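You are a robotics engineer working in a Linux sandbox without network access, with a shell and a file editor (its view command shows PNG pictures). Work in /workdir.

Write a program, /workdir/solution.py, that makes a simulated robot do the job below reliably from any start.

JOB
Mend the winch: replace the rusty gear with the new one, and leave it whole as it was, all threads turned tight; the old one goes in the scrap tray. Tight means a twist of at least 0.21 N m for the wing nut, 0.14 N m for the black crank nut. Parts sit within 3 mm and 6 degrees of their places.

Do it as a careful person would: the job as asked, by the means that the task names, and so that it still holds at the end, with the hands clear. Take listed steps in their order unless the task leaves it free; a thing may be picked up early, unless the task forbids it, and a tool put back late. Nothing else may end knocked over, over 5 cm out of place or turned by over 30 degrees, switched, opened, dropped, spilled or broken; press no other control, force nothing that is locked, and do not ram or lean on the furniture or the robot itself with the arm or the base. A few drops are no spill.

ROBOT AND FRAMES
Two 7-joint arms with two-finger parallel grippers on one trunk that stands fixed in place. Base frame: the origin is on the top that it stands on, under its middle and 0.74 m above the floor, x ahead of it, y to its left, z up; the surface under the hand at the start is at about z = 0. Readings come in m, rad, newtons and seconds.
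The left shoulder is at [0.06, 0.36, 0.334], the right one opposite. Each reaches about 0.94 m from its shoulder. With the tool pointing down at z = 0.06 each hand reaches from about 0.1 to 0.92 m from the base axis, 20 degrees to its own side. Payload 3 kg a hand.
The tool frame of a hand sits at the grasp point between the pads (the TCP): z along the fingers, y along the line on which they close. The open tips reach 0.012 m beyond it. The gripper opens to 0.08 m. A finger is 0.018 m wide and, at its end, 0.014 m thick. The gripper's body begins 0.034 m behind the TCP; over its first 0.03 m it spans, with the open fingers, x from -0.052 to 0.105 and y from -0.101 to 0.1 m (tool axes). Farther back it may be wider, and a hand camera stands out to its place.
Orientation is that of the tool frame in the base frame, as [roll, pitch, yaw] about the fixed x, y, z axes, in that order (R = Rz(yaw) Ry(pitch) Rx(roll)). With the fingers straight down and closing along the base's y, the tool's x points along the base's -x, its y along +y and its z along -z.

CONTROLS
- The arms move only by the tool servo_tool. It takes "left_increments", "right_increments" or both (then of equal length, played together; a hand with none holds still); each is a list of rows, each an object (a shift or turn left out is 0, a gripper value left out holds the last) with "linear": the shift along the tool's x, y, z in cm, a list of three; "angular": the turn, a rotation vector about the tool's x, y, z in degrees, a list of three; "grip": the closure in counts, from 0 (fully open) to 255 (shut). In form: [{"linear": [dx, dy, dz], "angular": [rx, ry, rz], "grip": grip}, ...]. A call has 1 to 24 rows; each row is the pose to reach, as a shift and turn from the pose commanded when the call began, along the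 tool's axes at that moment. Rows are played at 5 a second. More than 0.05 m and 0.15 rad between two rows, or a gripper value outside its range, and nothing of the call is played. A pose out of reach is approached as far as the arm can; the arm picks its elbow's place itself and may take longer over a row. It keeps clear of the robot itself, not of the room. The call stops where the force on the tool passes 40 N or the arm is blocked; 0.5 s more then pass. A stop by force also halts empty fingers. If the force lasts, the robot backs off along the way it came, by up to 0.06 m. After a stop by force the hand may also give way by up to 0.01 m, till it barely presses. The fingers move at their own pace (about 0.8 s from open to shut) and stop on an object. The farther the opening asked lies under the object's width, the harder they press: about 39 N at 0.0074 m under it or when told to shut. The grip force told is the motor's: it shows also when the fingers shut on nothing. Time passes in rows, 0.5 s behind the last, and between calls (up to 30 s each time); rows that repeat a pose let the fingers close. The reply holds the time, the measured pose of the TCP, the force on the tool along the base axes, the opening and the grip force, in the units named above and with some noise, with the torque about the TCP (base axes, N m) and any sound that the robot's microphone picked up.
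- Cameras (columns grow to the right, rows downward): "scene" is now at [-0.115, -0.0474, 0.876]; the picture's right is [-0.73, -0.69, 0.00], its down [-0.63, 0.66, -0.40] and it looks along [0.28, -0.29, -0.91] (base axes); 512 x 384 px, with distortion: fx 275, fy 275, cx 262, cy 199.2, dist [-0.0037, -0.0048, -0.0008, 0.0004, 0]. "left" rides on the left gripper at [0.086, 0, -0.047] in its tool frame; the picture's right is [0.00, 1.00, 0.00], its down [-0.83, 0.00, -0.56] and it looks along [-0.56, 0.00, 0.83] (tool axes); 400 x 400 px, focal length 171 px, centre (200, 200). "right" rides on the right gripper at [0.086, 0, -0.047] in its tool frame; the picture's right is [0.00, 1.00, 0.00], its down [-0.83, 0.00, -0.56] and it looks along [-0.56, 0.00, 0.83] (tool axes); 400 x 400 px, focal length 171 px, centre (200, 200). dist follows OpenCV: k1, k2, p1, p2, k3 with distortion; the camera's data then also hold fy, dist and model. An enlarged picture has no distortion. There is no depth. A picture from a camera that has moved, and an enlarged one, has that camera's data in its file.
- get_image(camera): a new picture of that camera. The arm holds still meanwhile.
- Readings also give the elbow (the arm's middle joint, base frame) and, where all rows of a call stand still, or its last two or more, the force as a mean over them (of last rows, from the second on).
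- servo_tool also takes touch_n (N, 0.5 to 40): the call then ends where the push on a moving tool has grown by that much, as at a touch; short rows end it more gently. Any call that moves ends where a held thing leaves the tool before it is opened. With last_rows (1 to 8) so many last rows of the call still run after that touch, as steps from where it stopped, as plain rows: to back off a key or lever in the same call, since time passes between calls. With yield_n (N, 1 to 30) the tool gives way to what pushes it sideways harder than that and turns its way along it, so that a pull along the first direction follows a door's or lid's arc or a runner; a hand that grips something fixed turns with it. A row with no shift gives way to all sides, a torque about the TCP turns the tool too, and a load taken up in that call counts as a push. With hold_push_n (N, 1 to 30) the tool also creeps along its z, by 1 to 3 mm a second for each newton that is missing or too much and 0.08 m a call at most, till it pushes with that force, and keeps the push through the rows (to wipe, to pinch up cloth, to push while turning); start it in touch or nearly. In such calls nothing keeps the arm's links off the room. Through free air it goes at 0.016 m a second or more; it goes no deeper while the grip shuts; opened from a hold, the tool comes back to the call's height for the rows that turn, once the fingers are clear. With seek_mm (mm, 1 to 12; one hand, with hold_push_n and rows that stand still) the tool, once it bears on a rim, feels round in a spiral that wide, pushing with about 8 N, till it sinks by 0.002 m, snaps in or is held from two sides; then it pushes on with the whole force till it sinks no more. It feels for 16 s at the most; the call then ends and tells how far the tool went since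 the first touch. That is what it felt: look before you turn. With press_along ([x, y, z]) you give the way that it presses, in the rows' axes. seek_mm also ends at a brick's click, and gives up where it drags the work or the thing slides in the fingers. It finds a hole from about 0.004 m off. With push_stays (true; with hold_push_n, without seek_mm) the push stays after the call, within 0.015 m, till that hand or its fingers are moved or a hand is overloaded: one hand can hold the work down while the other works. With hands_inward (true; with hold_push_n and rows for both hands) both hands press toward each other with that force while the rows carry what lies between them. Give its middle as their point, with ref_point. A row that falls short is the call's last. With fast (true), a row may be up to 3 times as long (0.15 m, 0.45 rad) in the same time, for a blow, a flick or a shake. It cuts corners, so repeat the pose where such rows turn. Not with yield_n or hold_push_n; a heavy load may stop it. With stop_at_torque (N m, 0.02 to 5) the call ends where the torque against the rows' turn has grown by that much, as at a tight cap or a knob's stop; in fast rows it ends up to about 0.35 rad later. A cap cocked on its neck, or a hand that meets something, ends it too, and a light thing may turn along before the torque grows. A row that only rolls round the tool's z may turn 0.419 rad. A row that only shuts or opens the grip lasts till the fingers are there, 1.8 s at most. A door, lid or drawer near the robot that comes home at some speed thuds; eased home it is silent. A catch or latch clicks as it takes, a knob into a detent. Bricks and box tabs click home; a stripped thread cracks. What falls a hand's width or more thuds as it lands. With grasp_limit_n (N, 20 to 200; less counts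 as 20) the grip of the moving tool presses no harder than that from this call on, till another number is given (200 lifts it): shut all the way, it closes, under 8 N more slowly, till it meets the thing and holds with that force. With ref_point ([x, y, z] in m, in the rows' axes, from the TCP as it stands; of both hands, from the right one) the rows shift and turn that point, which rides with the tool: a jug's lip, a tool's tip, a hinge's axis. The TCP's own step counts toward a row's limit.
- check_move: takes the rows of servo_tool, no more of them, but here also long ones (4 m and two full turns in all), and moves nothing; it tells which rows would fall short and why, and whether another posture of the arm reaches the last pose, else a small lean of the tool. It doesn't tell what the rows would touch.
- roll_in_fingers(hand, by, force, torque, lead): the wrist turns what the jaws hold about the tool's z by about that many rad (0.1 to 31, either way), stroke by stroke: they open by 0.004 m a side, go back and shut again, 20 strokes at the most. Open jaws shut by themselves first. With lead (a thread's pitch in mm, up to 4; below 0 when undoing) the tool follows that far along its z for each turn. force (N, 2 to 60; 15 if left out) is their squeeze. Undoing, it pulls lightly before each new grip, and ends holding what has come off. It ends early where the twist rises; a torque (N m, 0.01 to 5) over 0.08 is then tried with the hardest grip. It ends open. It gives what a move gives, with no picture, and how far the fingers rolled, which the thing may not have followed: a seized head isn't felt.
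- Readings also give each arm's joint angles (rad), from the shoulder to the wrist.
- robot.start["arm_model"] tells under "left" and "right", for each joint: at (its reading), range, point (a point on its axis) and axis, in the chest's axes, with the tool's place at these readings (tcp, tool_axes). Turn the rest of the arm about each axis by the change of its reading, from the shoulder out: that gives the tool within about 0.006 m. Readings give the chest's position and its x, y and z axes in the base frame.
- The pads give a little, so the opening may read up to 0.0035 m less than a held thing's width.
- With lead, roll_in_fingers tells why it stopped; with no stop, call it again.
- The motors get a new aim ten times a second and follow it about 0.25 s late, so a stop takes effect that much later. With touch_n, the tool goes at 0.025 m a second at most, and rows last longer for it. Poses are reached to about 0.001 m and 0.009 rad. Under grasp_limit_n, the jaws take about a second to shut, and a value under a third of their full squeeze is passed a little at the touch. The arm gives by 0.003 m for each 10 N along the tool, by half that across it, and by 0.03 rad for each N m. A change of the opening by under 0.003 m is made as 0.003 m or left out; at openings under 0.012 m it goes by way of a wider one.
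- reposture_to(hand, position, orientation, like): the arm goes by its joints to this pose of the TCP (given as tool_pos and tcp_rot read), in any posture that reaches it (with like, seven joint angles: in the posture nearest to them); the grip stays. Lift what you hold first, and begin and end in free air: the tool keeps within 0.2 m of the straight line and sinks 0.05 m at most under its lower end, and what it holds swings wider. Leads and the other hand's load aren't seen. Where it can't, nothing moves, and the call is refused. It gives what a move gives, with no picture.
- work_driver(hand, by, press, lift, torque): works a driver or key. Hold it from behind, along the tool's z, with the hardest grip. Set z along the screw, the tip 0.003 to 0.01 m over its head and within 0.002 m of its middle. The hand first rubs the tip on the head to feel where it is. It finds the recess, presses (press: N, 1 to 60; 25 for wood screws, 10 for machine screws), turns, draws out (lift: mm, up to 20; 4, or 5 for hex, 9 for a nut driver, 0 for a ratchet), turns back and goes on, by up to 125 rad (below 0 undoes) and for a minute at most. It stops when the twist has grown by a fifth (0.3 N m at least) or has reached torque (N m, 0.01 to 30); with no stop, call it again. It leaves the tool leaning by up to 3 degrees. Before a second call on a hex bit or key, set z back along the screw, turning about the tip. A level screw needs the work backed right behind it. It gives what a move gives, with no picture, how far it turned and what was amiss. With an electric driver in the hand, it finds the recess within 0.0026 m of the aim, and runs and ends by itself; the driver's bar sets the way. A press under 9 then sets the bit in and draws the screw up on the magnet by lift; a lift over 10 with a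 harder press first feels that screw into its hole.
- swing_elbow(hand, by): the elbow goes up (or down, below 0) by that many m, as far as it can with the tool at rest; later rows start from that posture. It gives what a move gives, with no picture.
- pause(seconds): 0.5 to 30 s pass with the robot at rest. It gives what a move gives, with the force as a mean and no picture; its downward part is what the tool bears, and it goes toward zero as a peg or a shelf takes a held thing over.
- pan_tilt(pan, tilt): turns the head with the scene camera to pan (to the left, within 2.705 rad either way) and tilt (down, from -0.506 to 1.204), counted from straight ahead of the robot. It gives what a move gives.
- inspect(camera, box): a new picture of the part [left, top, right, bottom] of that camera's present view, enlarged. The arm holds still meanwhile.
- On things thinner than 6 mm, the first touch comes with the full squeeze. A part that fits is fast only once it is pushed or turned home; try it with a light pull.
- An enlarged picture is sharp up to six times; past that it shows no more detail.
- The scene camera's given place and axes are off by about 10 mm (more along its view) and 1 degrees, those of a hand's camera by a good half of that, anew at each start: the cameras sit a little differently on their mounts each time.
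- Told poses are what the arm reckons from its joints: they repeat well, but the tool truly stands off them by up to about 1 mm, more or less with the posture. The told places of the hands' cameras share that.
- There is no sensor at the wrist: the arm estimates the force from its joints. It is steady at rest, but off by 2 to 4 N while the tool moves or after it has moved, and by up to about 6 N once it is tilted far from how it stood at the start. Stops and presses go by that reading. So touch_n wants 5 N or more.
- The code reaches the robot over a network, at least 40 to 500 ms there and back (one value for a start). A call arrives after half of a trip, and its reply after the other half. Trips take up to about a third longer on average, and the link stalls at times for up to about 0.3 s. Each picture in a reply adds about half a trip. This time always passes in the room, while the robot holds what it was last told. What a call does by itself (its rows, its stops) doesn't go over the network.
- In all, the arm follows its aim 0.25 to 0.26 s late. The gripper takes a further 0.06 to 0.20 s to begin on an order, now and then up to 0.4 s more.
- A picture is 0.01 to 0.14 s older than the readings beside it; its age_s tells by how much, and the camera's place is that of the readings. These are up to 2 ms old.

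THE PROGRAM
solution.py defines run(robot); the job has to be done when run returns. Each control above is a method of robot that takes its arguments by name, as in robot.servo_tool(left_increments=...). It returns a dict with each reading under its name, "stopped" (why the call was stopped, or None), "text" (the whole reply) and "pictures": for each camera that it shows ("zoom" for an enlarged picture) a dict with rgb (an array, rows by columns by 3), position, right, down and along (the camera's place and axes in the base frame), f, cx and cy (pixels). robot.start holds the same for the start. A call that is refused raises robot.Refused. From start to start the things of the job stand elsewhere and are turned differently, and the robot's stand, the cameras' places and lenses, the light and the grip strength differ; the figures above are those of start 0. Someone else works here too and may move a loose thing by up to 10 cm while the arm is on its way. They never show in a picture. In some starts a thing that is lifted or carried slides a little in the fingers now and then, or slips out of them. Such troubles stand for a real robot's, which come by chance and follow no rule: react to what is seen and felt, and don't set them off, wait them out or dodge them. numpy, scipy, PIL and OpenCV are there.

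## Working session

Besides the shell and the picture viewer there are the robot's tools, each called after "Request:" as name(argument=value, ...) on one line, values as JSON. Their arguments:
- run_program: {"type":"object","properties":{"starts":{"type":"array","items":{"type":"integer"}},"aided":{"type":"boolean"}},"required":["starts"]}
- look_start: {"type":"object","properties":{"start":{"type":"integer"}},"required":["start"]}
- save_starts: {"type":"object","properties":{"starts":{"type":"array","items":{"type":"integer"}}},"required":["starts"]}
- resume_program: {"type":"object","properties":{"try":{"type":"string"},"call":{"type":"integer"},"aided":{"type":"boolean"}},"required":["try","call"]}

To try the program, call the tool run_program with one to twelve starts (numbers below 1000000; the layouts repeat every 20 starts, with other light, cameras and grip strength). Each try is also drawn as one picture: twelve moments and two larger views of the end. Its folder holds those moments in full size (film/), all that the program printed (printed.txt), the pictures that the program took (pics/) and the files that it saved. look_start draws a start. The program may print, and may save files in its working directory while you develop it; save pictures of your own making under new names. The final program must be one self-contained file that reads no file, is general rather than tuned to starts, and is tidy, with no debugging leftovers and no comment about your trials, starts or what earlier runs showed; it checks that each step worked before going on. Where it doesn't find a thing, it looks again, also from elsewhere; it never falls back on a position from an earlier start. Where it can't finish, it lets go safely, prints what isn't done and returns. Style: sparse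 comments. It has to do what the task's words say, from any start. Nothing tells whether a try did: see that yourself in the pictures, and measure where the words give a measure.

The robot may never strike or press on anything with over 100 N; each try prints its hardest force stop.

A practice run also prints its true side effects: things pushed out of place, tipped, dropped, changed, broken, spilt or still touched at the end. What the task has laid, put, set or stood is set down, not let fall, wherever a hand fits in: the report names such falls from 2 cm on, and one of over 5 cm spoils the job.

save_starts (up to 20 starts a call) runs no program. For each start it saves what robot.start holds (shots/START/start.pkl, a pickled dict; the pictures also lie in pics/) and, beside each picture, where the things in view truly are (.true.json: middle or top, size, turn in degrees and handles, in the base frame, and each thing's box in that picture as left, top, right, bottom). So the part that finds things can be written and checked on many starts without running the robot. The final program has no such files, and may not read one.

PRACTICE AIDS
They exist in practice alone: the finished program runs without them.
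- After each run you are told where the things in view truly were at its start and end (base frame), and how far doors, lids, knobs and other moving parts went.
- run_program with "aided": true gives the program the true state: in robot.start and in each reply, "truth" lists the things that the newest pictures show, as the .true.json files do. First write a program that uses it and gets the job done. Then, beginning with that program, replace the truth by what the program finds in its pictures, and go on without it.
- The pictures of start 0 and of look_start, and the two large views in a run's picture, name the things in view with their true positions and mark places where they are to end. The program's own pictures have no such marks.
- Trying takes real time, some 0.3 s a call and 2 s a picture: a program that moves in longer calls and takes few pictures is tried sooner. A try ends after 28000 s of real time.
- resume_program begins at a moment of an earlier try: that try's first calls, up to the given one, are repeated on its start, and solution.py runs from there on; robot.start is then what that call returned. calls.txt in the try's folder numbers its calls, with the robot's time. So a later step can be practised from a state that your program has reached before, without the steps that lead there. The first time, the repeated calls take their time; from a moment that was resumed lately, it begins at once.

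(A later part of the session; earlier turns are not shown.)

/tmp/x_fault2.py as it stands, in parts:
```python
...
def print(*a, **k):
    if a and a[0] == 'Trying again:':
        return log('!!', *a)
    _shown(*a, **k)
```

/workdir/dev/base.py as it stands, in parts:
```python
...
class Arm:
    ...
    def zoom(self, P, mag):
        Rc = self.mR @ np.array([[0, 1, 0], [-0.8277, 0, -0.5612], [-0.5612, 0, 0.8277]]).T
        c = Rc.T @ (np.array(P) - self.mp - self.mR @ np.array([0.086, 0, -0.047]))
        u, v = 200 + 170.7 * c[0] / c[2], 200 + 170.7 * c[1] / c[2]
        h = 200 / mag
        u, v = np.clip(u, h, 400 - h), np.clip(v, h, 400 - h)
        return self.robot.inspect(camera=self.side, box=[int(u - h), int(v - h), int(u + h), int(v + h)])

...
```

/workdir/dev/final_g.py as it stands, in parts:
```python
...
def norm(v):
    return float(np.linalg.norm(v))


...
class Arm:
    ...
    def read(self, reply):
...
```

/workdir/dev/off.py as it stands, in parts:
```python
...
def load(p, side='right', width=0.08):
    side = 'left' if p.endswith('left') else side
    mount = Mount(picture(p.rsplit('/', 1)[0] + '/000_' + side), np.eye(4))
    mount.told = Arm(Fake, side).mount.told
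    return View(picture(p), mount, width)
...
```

View /tmp/m.png

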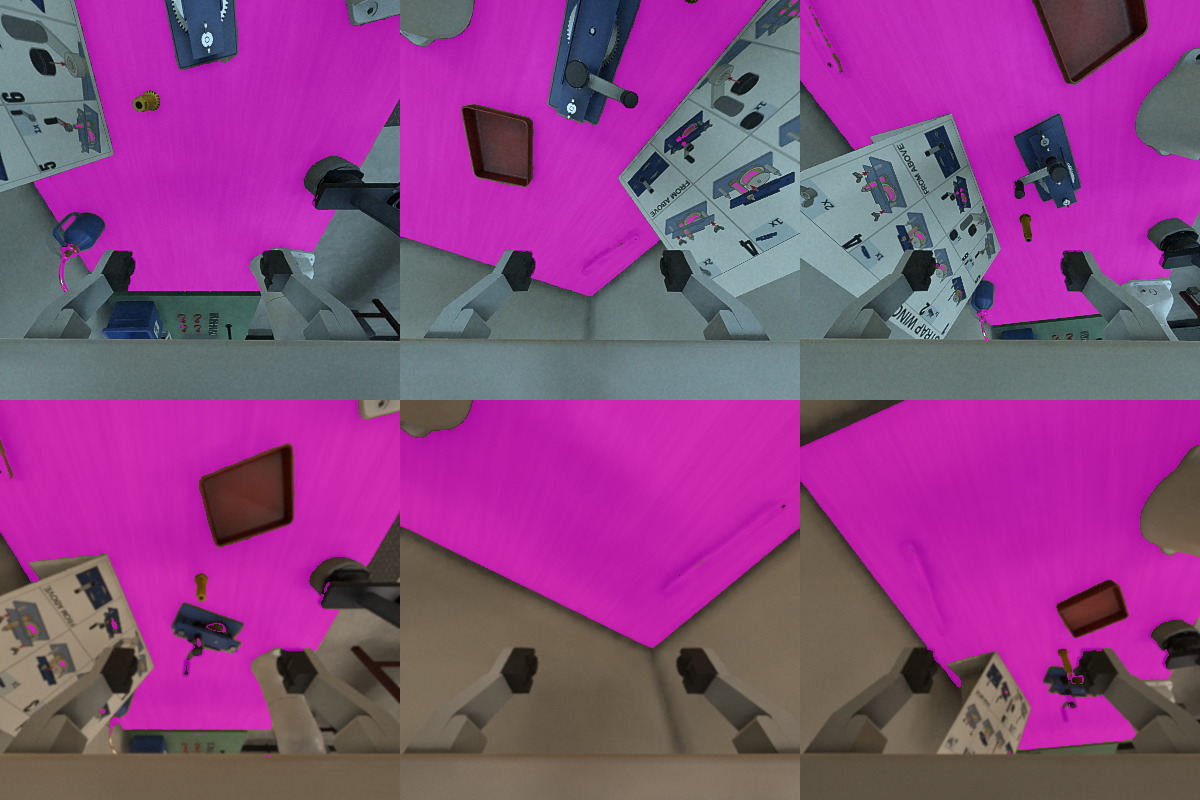

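```bash
cd /workdir && python3 - <<'EOF'
import glob,json,subprocess,numpy as np
sel=[]
for run,p,r in (('117_start607',(0.181,-0.246),0.2),('117_start609',(0.52,-0.42),0.17)):
    got=[]
    for f in sorted(glob.glob('runs/%s/pics/*zoom.json'%run),key=lambda s:int(s.split('/')[-1].split('_')[0])):
        d=json.load(open(f))
        if np.linalg.norm(np.array(d['position'][:2])-p)<r: got.append(f.split('/')[-1].split('_')[0]+str(np.round(d['position'],2).tolist()))
    print(run,' '.join(got))
EOF
```

```text
117_start607 331[0.29, -0.21, 0.18] 335[0.29, -0.21, 0.16] 341[0.29, -0.21, 0.17] 364[0.21, -0.15, 0.13] 401[0.22, -0.17, 0.22] 406[0.32, -0.14, 0.25] 408[0.32, -0.14, 0.25] 410[0.32, -0.14, 0.25] 414[0.2, -0.2, 0.25] 417[0.2, -0.2, 0.25] 438[0.29, -0.22, 0.2] 442[0.29, -0.22, 0.16] 471[0.23, -0.14, 0.18]
117_start609 320[0.4, -0.47, 0.09] 327[0.4, -0.47, 0.09] 420[0.4, -0.47, 0.18] 424[0.4, -0.47, 0.09] 431[0.38, -0.49, 0.25] 433[0.38, -0.49, 0.25] 436[0.38, -0.49, 0.25] 440[0.51, -0.5, 0.25] 443[0.46, -0.41, 0.18] 447[0.46, -0.41, 0.09]
```

```bash
cd /workdir && cmp solution.py dev/final_g.py && wc -l solution.py && python -c "import ast;ast.parse(open('solution.py').read());print('ok')" && grep -n "open(\|pickle\|truth" solution.py | head
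```

```text
2097 solution.py
ok
```

Request:
run_program(starts=[602,612,613,614,615,616,617,618,619,620,621,622])

```text
start 602: the program ran to its end; ended at 1407 s after 770 calls; force stops 0; side effects: none; picture: runs/118_start602/film.png
truly, at the start (base frame, m): winch frame middle [0.313, -0.315, 0.055], turned -79.0 degrees; new gear middle [0.402, -0.164, 0.044], turned 114.0 degrees; winch cover plate middle [0.313, -0.315, 0.06], turned -79.0 degrees; winch crank middle [0.353, -0.337, 0.106], turned -79.0 degrees; wing nut middle [0.327, -0.39, 0.067], turned -79.0 degrees; black crank nut middle [0.318, -0.343, 0.108], turned -79.0 degrees; rusty gear middle [0.318, -0.343, 0.056], turned -79.0 degrees; leaflet middle [0.594, -0.271, 0.133], turned -92.0 degrees; oil can middle [0.63, 0.18, 0.093], turned -75.0 degrees; scrap tray middle [0.232, -0.55, 0.018], turned -71.0 degrees; wire brush middle [0.62, -0.72, 0.02], turned -98.0 degrees
truly, at the end (base frame, m): winch frame middle [0.318, -0.307, 0.055], turned -81.0 degrees; new gear middle [0.322, -0.335, 0.056], turned 100.0 degrees; winch cover plate middle [0.318, -0.307, 0.06], turned -81.0 degrees; winch crank middle [0.357, -0.329, 0.106], turned -81.0 degrees; wing nut middle [0.307, -0.231, 0.067], turned -57.0 degrees; wing nut middle [0.33, -0.382, 0.067], turned -107.0 degrees; black crank nut middle [0.323, -0.335, 0.108], turned 82.0 degrees; rusty gear middle [0.254, -0.566, 0.048], turned -161.0 degrees; winch scrap top [0.232, -0.55, 0.004], turned -71.0 degrees; scrap tray middle [0.232, -0.55, 0.018], turned -71.0 degrees; oil can middle [0.63, 0.18, 0.093], turned -75.0 degrees
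The wing nut is tight: 0.44 N m.
The wing nut is tight: 0.76 N m.
The black nut is tight: 0.48 N m.
The winch is mended.

start 612: the program ran to its end; ended at 1511 s after 741 calls; force stops 0; side effects: none; picture: runs/118_start612/film.png
truly, at the start (base frame, m): winch frame middle [0.239, 0.015, 0.055], turned -75.0 degrees; new gear middle [0.397, -0.225, 0.044], turned 94.0 degrees; winch cover plate middle [0.239, 0.015, 0.06], turned -75.0 degrees; winch crank middle [0.281, -0.004, 0.106], turned -75.0 degrees; wing nut middle [0.22, 0.088, 0.067], turned -75.0 degrees; wing nut middle [0.259, -0.059, 0.067], turned -75.0 degrees; black crank nut middle [0.247, -0.013, 0.108], turned -75.0 degrees; winch scrap top [0.342, -0.468, 0.004], turned -58.0 degrees; leaflet middle [0.59, -0.085, 0.133], turned -98.0 degrees; oil can middle [0.63, 0.28, 0.093], turned -75.0 degrees; scrap tray middle [0.342, -0.468, 0.018], turned -58.0 degrees
truly, at the end (base frame, m): winch frame middle [0.237, 0.013, 0.055], turned -76.0 degrees; new gear middle [0.244, -0.015, 0.056], turned 106.0 degrees; winch cover plate middle [0.237, 0.013, 0.06], turned -76.0 degrees; winch crank middle [0.278, -0.006, 0.106], turned -75.0 degrees; wing nut middle [0.219, 0.087, 0.067], turned -27.0 degrees; wing nut middle [0.256, -0.061, 0.067], turned -46.0 degrees; black crank nut middle [0.244, -0.015, 0.108], turned -70.0 degrees; rusty gear middle [0.356, -0.46, 0.048], turned -177.0 degrees; winch scrap top [0.342, -0.468, 0.004], turned -58.0 degrees; scrap tray middle [0.342, -0.468, 0.018], turned -58.0 degrees; oil can middle [0.63, 0.28, 0.093], turned -75.0 degrees; wire brush middle [0.62, -0.62, 0.02], turned -98.0 degrees
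The wing nut is tight: 0.78 N m.
The wing nut is tight: 0.61 N m.
The black nut is tight: 0.45 N m.
The winch is mended.

start 613: the program ran to its end; ended at 1010 s after 419 calls; force stops 1, the hardest at 40 N; side effects: none; picture: runs/118_start613/film.png
truly, at the start (base frame, m): winch frame middle [0.213, 0.085, 0.055], turned -80.0 degrees; new gear middle [0.339, 0.052, 0.044], turned -90.0 degrees; winch cover plate middle [0.213, 0.085, 0.06], turned -80.0 degrees; winch crank middle [0.253, 0.062, 0.106], turned -80.0 degrees; black crank nut middle [0.218, 0.056, 0.108], turned -80.0 degrees; winch scrap top [0.262, -0.136, 0.004], turned 72.0 degrees; leaflet middle [0.501, 0.188, 0.133], turned -89.0 degrees; oil can middle [0.63, 0.58, 0.093], turned -75.0 degrees; wire brush middle [0.62, -0.32, 0.02], turned -98.0 degrees
truly, at the end (base frame, m): winch frame middle [0.211, 0.073, 0.055], turned -81.0 degrees; new gear middle [0.347, 0.048, 0.044], turned -91.0 degrees; winch cover plate middle [0.283, 0.0, 0.021], turned -114.0 degrees; winch crank middle [0.499, -0.178, 0.024], turned -119.0 degrees; wing nut middle [0.31, 0.28, 0.01], turned -60.0 degrees; wing nut middle [0.431, -0.279, 0.01], turned -120.0 degrees; black crank nut middle [0.29, 0.221, 0.008], turned -178.0 degrees; rusty gear middle [0.216, 0.044, 0.056], turned -80.0 degrees; winch scrap top [0.262, -0.137, 0.004], turned 72.0 degrees; wire brush middle [0.62, -0.32, 0.02], turned -98.0 degrees; leaflet middle [0.501, 0.188, 0.133], turned -89.0 degrees; scrap tray middle [0.262, -0.137, 0.018], turned 72.0 degrees
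Trying again: the cover plate slipped out of the fingers
Trying again: the fingers missed the cover plate
Trying again: the fingers missed the cover plate
Trying again: the cover plate is not where it was
Trying again: the cover plate is not where it was
Stopped: the cover plate is lost. Not done: take the cover plate off, scrap the rusty gear, fit the new gear, fit the cover plate, fit the wing nut, fit the wing nut, fit the crank, fit the black nut, put the winch back, clear the hands.

start 614: the program ran to its end; ended at 1802 s after 831 calls; force stops 0; side effects: none; picture: runs/118_start614/film.png
truly, at the start (base frame, m): winch frame middle [0.28, 0.259, 0.055], turned -96.0 degrees; new gear middle [0.279, 0.032, 0.044], turned -66.0 degrees; winch cover plate middle [0.28, 0.259, 0.06], turned -96.0 degrees; winch crank middle [0.312, 0.226, 0.106], turned -96.0 degrees; wing nut middle [0.289, 0.335, 0.067], turned -96.0 degrees; black crank nut middle [0.277, 0.23, 0.108], turned -96.0 degrees; rusty gear middle [0.277, 0.23, 0.056], turned -96.0 degrees; winch scrap top [0.246, -0.18, 0.004], turned -118.0 degrees; leaflet middle [0.545, 0.156, 0.133], turned -99.0 degrees; oil can middle [0.63, 0.58, 0.093], turned -75.0 degrees
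truly, at the end (base frame, m): winch frame middle [0.292, 0.259, 0.055], turned -97.0 degrees; new gear middle [0.288, 0.23, 0.056], turned -37.0 degrees; winch cover plate middle [0.292, 0.259, 0.06], turned -96.0 degrees; winch crank middle [0.323, 0.225, 0.106], turned -98.0 degrees; wing nut middle [0.301, 0.334, 0.067], turned -44.0 degrees; wing nut middle [0.283, 0.183, 0.067], turned -40.0 degrees; black crank nut middle [0.289, 0.23, 0.108], turned -82.0 degrees; rusty gear middle [0.27, -0.167, 0.048], turned -118.0 degrees; winch scrap top [0.246, -0.18, 0.004], turned -118.0 degrees; wire brush middle [0.62, -0.32, 0.02], turned -98.0 degrees; scrap tray middle [0.246, -0.18, 0.018], turned -118.0 degrees; oil can middle [0.63, 0.58, 0.093], turned -75.0 degrees
The wing nut is tight: 0.47 N m.
The wing nut is tight: 0.48 N m.
The black nut is tight: 0.44 N m.
Trying again: the winch is not where it was
The winch is mended.

start 615: the program ran to its end; ended at 1421 s after 780 calls; force stops 0; side effects: none; picture: runs/118_start615/film.png
truly, at the start (base frame, m): winch frame middle [0.249, -0.122, 0.055], turned -87.0 degrees; new gear middle [0.415, -0.196, 0.044], turned 175.0 degrees; winch cover plate middle [0.249, -0.122, 0.06], turned -87.0 degrees; winch crank middle [0.286, -0.149, 0.106], turned -87.0 degrees; wing nut middle [0.245, -0.046, 0.067], turned -87.0 degrees; wing nut middle [0.254, -0.197, 0.067], turned -87.0 degrees; black crank nut middle [0.251, -0.151, 0.108], turned -87.0 degrees; rusty gear middle [0.251, -0.151, 0.056], turned -87.0 degrees; winch scrap top [0.291, -0.532, 0.004], turned -129.0 degrees; leaflet middle [0.608, -0.185, 0.133], turned -90.0 degrees; scrap tray middle [0.291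, -0.532, 0.018], turned -129.0 degrees; oil can middle [0.63, 0.23, 0.093], turned -75.0 degrees; wire brush middle [0.62, -0.67, 0.02], turned -98.0 degrees
truly, at the end (base frame, m): winch frame middle [0.249, -0.121, 0.055], turned -87.0 degrees; new gear middle [0.25, -0.15, 0.056], turned 153.0 degrees; winch cover plate middle [0.25, -0.121, 0.06], turned -87.0 degrees; winch crank middle [0.286, -0.149, 0.106], turned -88.0 degrees; wing nut middle [0.245, -0.045, 0.067], turned -68.0 degrees; wing nut middle [0.253, -0.197, 0.067], turned -82.0 degrees; black crank nut middle [0.251, -0.15, 0.108], turned -85.0 degrees; rusty gear middle [0.303, -0.541, 0.048], turned -130.0 degrees; winch scrap top [0.291, -0.533, 0.004], turned -129.0 degrees; scrap tray middle [0.291, -0.533, 0.018], turned -129.0 degrees; oil can middle [0.63, 0.23, 0.093], turned -75.0 degrees; wire brush middle [0.62, -0.67, 0.02], turned -98.0 degrees
The wing nut is tight: 0.44 N m.
The wing nut is tight: 0.66 N m.
The black nut is tight: 0.42 N m.
The winch is mended.

start 616: the program ran to its end; ended at 1431 s after 812 calls; force stops 0; side effects: none; picture: runs/118_start616/film.png
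truly, at the start (base frame, m): winch frame middle [0.305, 0.074, 0.055], turned -118.0 degrees; new gear middle [0.255, -0.175, 0.044], turned -40.0 degrees; winch cover plate middle [0.305, 0.074, 0.06], turned -118.0 degrees; winch crank middle [0.323, 0.032, 0.106], turned -118.0 degrees; wing nut middle [0.34, 0.141, 0.067], turned -118.0 degrees; wing nut middle [0.27, 0.007, 0.067], turned -118.0 degrees; black crank nut middle [0.292, 0.048, 0.108], turned -118.0 degrees; rusty gear middle [0.292, 0.048, 0.056], turned -118.0 degrees; winch scrap top [0.112, -0.153, 0.004], turned -169.0 degrees; leaflet middle [0.589, -0.09, 0.133], turned -81.0 degrees; oil can middle [0.63, 0.38, 0.093], turned -75.0 degrees
truly, at the end (base frame, m): winch frame middle [0.305, 0.075, 0.055], turned -118.0 degrees; new gear middle [0.291, 0.049, 0.056], turned -57.0 degrees; winch cover plate middle [0.304, 0.075, 0.06], turned -118.0 degrees; winch crank middle [0.322, 0.033, 0.106], turned -118.0 degrees; wing nut middle [0.34, 0.142, 0.067], turned -31.0 degrees; wing nut middle [0.269, 0.007, 0.067], turned -71.0 degrees; black crank nut middle [0.291, 0.049, 0.108], turned 22.0 degrees; rusty gear middle [0.131, -0.134, 0.048], turned -168.0 degrees; winch scrap top [0.112, -0.153, 0.004], turned -169.0 degrees; oil can middle [0.63, 0.38, 0.093], turned -75.0 degrees; wire brush middle [0.62, -0.52, 0.02], turned -98.0 degrees
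The wing nut is tight: 0.46 N m.
The wing nut is tight: 0.50 N m.
The black nut is tight: 0.41 N m.
The winch is mended.

start 617: the program ran to its end; ended at 1497 s after 797 calls; force stops 0; side effects: none; picture: runs/118_start617/film.png
truly, at the start (base frame, m): winch frame middle [0.297, 0.178, 0.055], turned -73.0 degrees; new gear middle [0.429, -0.031, 0.044], turned 134.0 degrees; winch cover plate middle [0.297, 0.178, 0.06], turned -73.0 degrees; winch crank middle [0.339, 0.161, 0.106], turned -73.0 degrees; wing nut middle [0.274, 0.251, 0.067], turned -73.0 degrees; wing nut middle [0.319, 0.106, 0.067], turned -73.0 degrees; black crank nut middle [0.305, 0.151, 0.108], turned -73.0 degrees; rusty gear middle [0.305, 0.151, 0.056], turned -73.0 degrees; winch scrap top [0.194, -0.086, 0.004], turned -137.0 degrees; leaflet middle [0.585, 0.08, 0.133], turned -86.0 degrees; oil can middle [0.63, 0.48, 0.093], turned -75.0 degrees
truly, at the end (base frame, m): winch frame middle [0.297, 0.175, 0.055], turned -70.0 degrees; new gear middle [0.307, 0.148, 0.056], turned 171.0 degrees; winch cover plate middle [0.297, 0.175, 0.06], turned -71.0 degrees; winch crank middle [0.34, 0.16, 0.106], turned -70.0 degrees; wing nut middle [0.272, 0.247, 0.067], turned -18.0 degrees; wing nut middle [0.323, 0.103, 0.067], turned -31.0 degrees; black crank nut middle [0.307, 0.148, 0.108], turned -73.0 degrees; rusty gear middle [0.183, -0.075, 0.048], turned -47.0 degrees; wire brush middle [0.62, -0.42, 0.02], turned -98.0 degrees
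Trying again: the cover plate is not where it was
Trying again: the fingers missed the wing nut
The wing nut is tight: 0.45 N m.
The wing nut is tight: 0.48 N m.
The black nut is tight: 0.44 N m.
The winch is mended.

start 618: the program ran to its end; ended at 2019 s after 1026 calls; force stops 0; side effects: none; picture: runs/118_start618/film.png
truly, at the start (base frame, m): winch frame middle [0.121, -0.142, 0.055], turned -10.0 degrees; new gear middle [0.236, -0.359, 0.044], turned 143.0 degrees; winch cover plate middle [0.121, -0.142, 0.06], turned -10.0 degrees; winch crank middle [0.156, -0.113, 0.106], turned -10.0 degrees; wing nut middle [0.047, -0.128, 0.067], turned -10.0 degrees; wing nut middle [0.196, -0.156, 0.067], turned -10.0 degrees; black crank nut middle [0.15, -0.147, 0.108], turned -10.0 degrees; leaflet middle [0.413, -0.246, 0.133], turned -95.0 degrees; oil can middle [0.48, 0.13, 0.093], turned -75.0 degrees; scrap tray middle [0.181, -0.545, 0.018], turned -83.0 degrees; wire brush middle [0.47, -0.77, 0.02], turned -98.0 degrees
truly, at the end (base frame, m): winch frame middle [0.127, -0.137, 0.055], turned -14.0 degrees; new gear middle [0.155, -0.144, 0.056], turned 44.0 degrees; winch cover plate middle [0.128, -0.137, 0.06], turned -13.0 degrees; winch crank middle [0.165, -0.11, 0.106], turned -17.0 degrees; wing nut middle [0.053, -0.119, 0.067], turned 102.0 degrees; wing nut middle [0.201, -0.155, 0.067], turned 103.0 degrees; black crank nut middle [0.155, -0.144, 0.108], turned -4.0 degrees; rusty gear middle [0.198, -0.566, 0.048], turned -143.0 degrees; winch scrap top [0.181, -0.545, 0.004], turned -83.0 degrees; scrap tray middle [0.181, -0.545, 0.018], turned -83.0 degrees; wire brush middle [0.47, -0.77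, 0.02], turned -98.0 degrees; oil can middle [0.48, 0.13, 0.093], turned -75.0 degrees
The wing nut is tight: 0.60 N m.
The wing nut is tight: 0.48 N m.
The black nut is tight: 0.36 N m.
The winch is mended.

start 619: the program ran to its end; ended at 1460 s after 845 calls; force stops 1, the hardest at 40 N; side effects: none; picture: runs/118_start619/film.png
truly, at the start (base frame, m): winch frame middle [0.207, -0.067, 0.055], turned -148.0 degrees; new gear middle [0.327, -0.199, 0.044], turned -50.0 degrees; winch cover plate middle [0.207, -0.067, 0.06], turned -148.0 degrees; winch crank middle [0.201, -0.113, 0.106], turned -148.0 degrees; black crank nut middle [0.182, -0.083, 0.108], turned -148.0 degrees; winch scrap top [0.279, -0.416, 0.004], turned -48.0 degrees; leaflet middle [0.532, -0.236, 0.133], turned -94.0 degrees; oil can middle [0.58, 0.18, 0.093], turned -75.0 degrees; scrap tray middle [0.279, -0.416, 0.018], turned -48.0 degrees
truly, at the end (base frame, m): winch frame middle [0.211, -0.066, 0.055], turned -149.0 degrees; new gear middle [0.186, -0.08, 0.056], turned -87.0 degrees; winch cover plate middle [0.211, -0.065, 0.06], turned -149.0 degrees; winch crank middle [0.205, -0.11, 0.106], turned -148.0 degrees; wing nut middle [0.276, -0.026, 0.067], turned -61.0 degrees; wing nut middle [0.146, -0.105, 0.067], turned -81.0 degrees; black crank nut middle [0.186, -0.081, 0.108], turned -143.0 degrees; rusty gear middle [0.275, -0.387, 0.048], turned -108.0 degrees; winch scrap top [0.279, -0.416, 0.004], turned -48.0 degrees; scrap tray middle [0.279, -0.416, 0.018], turned -48.0 degrees; oil can middle [0.58, 0.18, 0.093], turned -75.0 degrees; wire brush middle [0.57, -0.72, 0.02], turned -98.0 degrees
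Trying again: the wing nut slipped out of the fingers
Trying again: the wing nut did not catch the thread
The wing nut is tight: 0.45 N m.
The wing nut is tight: 0.81 N m.
The black nut is tight: 0.43 N m.
The winch is mended.

start 620: the program ran to its end; ended at 1633 s after 807 calls; force stops 0; side effects: none; picture: runs/118_start620/film.png
truly, at the start (base frame, m): winch frame middle [0.201, -0.168, 0.055], turned -136.0 degrees; new gear middle [0.354, -0.372, 0.044], turned -142.0 degrees; winch cover plate middle [0.201, -0.168, 0.06], turned -136.0 degrees; winch crank middle [0.204, -0.214, 0.106], turned -136.0 degrees; wing nut middle [0.255, -0.115, 0.067], turned -136.0 degrees; wing nut middle [0.146, -0.221, 0.067], turned -136.0 degrees; black crank nut middle [0.18, -0.188, 0.108], turned -136.0 degrees; rusty gear middle [0.18, -0.188, 0.056], turned -136.0 degrees; winch scrap top [0.384, -0.506, 0.004], turned -118.0 degrees; leaflet middle [0.597, -0.23, 0.133], turned -87.0 degrees; scrap tray middle [0.384, -0.506, 0.018], turned -118.0 degrees; oil can middle [0.63, 0.18, 0.093], turned -75.0 degrees
truly, at the end (base frame, m): winch frame middle [0.206, -0.166, 0.055], turned -137.0 degrees; new gear middle [0.184, -0.186, 0.056], turned -135.0 degrees; winch cover plate middle [0.206, -0.165, 0.06], turned -137.0 degrees; winch crank middle [0.209, -0.21, 0.106], turned -135.0 degrees; wing nut middle [0.261, -0.114, 0.067], turned -50.0 degrees; wing nut middle [0.15, -0.218, 0.067], turned -70.0 degrees; black crank nut middle [0.184, -0.186, 0.108], turned -136.0 degrees; rusty gear middle [0.384, -0.505, 0.048], turned -178.0 degrees; winch scrap top [0.384, -0.506, 0.004], turned -118.0 degrees; scrap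 tray middle [0.384, -0.506, 0.018], turned -118.0 degrees; oil can middle [0.63, 0.18, 0.093], turned -75.0 degrees
Trying again: the rusty gear slipped out of the fingers
The wing nut is tight: 0.51 N m.
The wing nut is tight: 0.57 N m.
The black nut is tight: 0.50 N m.
The winch is mended.

start 621: the program ran to its end; ended at 1443 s after 817 calls; force stops 0; side effects: none; picture: runs/118_start621/film.png
truly, at the start (base frame, m): winch frame middle [0.261, -0.226, 0.055], turned -57.0 degrees; new gear middle [0.308, -0.413, 0.044], turned 23.0 degrees; winch cover plate middle [0.261, -0.226, 0.06], turned -57.0 degrees; winch crank middle [0.307, -0.23, 0.106], turned -57.0 degrees; wing nut middle [0.22, -0.162, 0.067], turned -57.0 degrees; wing nut middle [0.303, -0.289, 0.067], turned -57.0 degrees; black crank nut middle [0.277, -0.25, 0.108], turned -57.0 degrees; rusty gear middle [0.277, -0.25, 0.056], turned -57.0 degrees; winch scrap top [0.237, -0.622, 0.004], turned -93.0 degrees; leaflet middle [0.491, -0.352, 0.133], turned -85.0 degrees; oil can middle [0.58, 0.13, 0.093], turned -75.0 degrees; scrap tray middle [0.237, -0.622, 0.018], turned -93.0 degrees
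truly, at the end (base frame, m): winch frame middle [0.26, -0.219, 0.055], turned -57.0 degrees; new gear middle [0.276, -0.243, 0.056], turned 4.0 degrees; winch cover plate middle [0.26, -0.22, 0.06], turned -57.0 degrees; winch crank middle [0.305, -0.224, 0.106], turned -57.0 degrees; wing nut middle [0.218, -0.155, 0.067], turned -84.0 degrees; wing nut middle [0.302, -0.282, 0.067], turned -73.0 degrees; black crank nut middle [0.276, -0.243, 0.108], turned -52.0 degrees; rusty gear middle [0.237, -0.621, 0.048], turned 148.0 degrees; scrap tray middle [0.237, -0.622, 0.018], turned -93.0 degrees; leaflet middle [0.491, -0.352, 0.133], turned -85.0 degrees; wire brush middle [0.57, -0.77, 0.02], turned -98.0 degrees
The wing nut is tight: 0.47 N m.
The wing nut is tight: 0.46 N m.
The black nut is tight: 0.60 N m.
The winch is mended.

start 622: the program ran to its end; ended at 1580 s after 910 calls; force stops 0; side effects: none; picture: runs/118_start622/film.png
truly, at the start (base frame, m): winch frame middle [0.313, -0.315, 0.055], turned -79.0 degrees; new gear middle [0.402, -0.164, 0.044], turned 114.0 degrees; winch cover plate middle [0.313, -0.315, 0.06], turned -79.0 degrees; winch crank middle [0.353, -0.337, 0.106], turned -79.0 degrees; wing nut middle [0.298, -0.24, 0.067], turned -79.0 degrees; wing nut middle [0.327, -0.39, 0.067], turned -79.0 degrees; black crank nut middle [0.318, -0.343, 0.108], turned -79.0 degrees; rusty gear middle [0.318, -0.343, 0.056], turned -79.0 degrees; leaflet middle [0.594, -0.271, 0.133], turned -92.0 degrees; oil can middle [0.63, 0.18, 0.093], turned -75.0 degrees; scrap tray middle [0.232, -0.55, 0.018], turned -71.0 degrees
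truly, at the end (base frame, m): winch frame middle [0.322, -0.31, 0.055], turned -81.0 degrees; new gear middle [0.326, -0.338, 0.056], turned 102.0 degrees; winch cover plate middle [0.321, -0.309, 0.06], turned -81.0 degrees; winch crank middle [0.361, -0.332, 0.106], turned -79.0 degrees; wing nut middle [0.31, -0.235, 0.067], turned -87.0 degrees; wing nut middle [0.334, -0.385, 0.067], turned 109.0 degrees; black crank nut middle [0.326, -0.339, 0.108], turned -61.0 degrees; rusty gear middle [0.253, -0.566, 0.048], turned -161.0 degrees; winch scrap top [0.232, -0.55, 0.004], turned -71.0 degrees; scrap tray middle [0.232, -0.55, 0.018], turned -71.0 degrees; oil can middle [0.63, 0.18, 0.093], turned -75.0 degrees
The wing nut is tight: 0.51 N m.
Trying again: the wing nut does not get tight
The wing nut is tight: 0.84 N m.
The black nut is tight: 0.65 N m.
The winch is mended.
```

```bash
cd /workdir && ls runs/118_start613/ && ls runs/118_start613/pics | grep png | tail -80 | tr '\n' ' ' && wc -l runs/118_start613/calls.txt
```

```text
calls.txt
film
film.png
pics
printed.txt
solution.py
000_left.png 000_right.png 000_scene.png 005_right.png 012_right.png 017_right.png 022_left.png 029_left.png 039_left.png 048_zoom.png 053_zoom.png 064_zoom.png 078_zoom.png 082_zoom.png 085_zoom.png 090_zoom.png 135_zoom.png 141_zoom.png 145_zoom.png 157_zoom.png 163_zoom.png 167_zoom.png 209_zoom.png 227_zoom.png 241_zoom.png 247_zoom.png 252_zoom.png 287_zoom.png 300_zoom.png 312_zoom.png 318_zoom.png 322_zoom.png 326_zoom.png 335_zoom.png 337_zoom.png 339_zoom.png 342_zoom.png 344_zoom.png 354_zoom.png 358_zoom.png 368_zoom.png 373_zoom.png 383_zoom.png 386_zoom.png 388_zoom.png 390_zoom.png 393_zoom.png 396_zoom.png 400_zoom.png 404_zoom.png 413_zoom.png 420_zoom.png 426_zoom.png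 428_zoom.png 431_zoom.png 433_zoom.png 439_zoom.png 441_zoom.png 445_zoom.png 447_zoom.png 451_zoom.png 453_zoom.png 455_zoom.png 460_zoom.png 462_zoom.png 464_zoom.png 419 runs/118_start613/calls.txt
```

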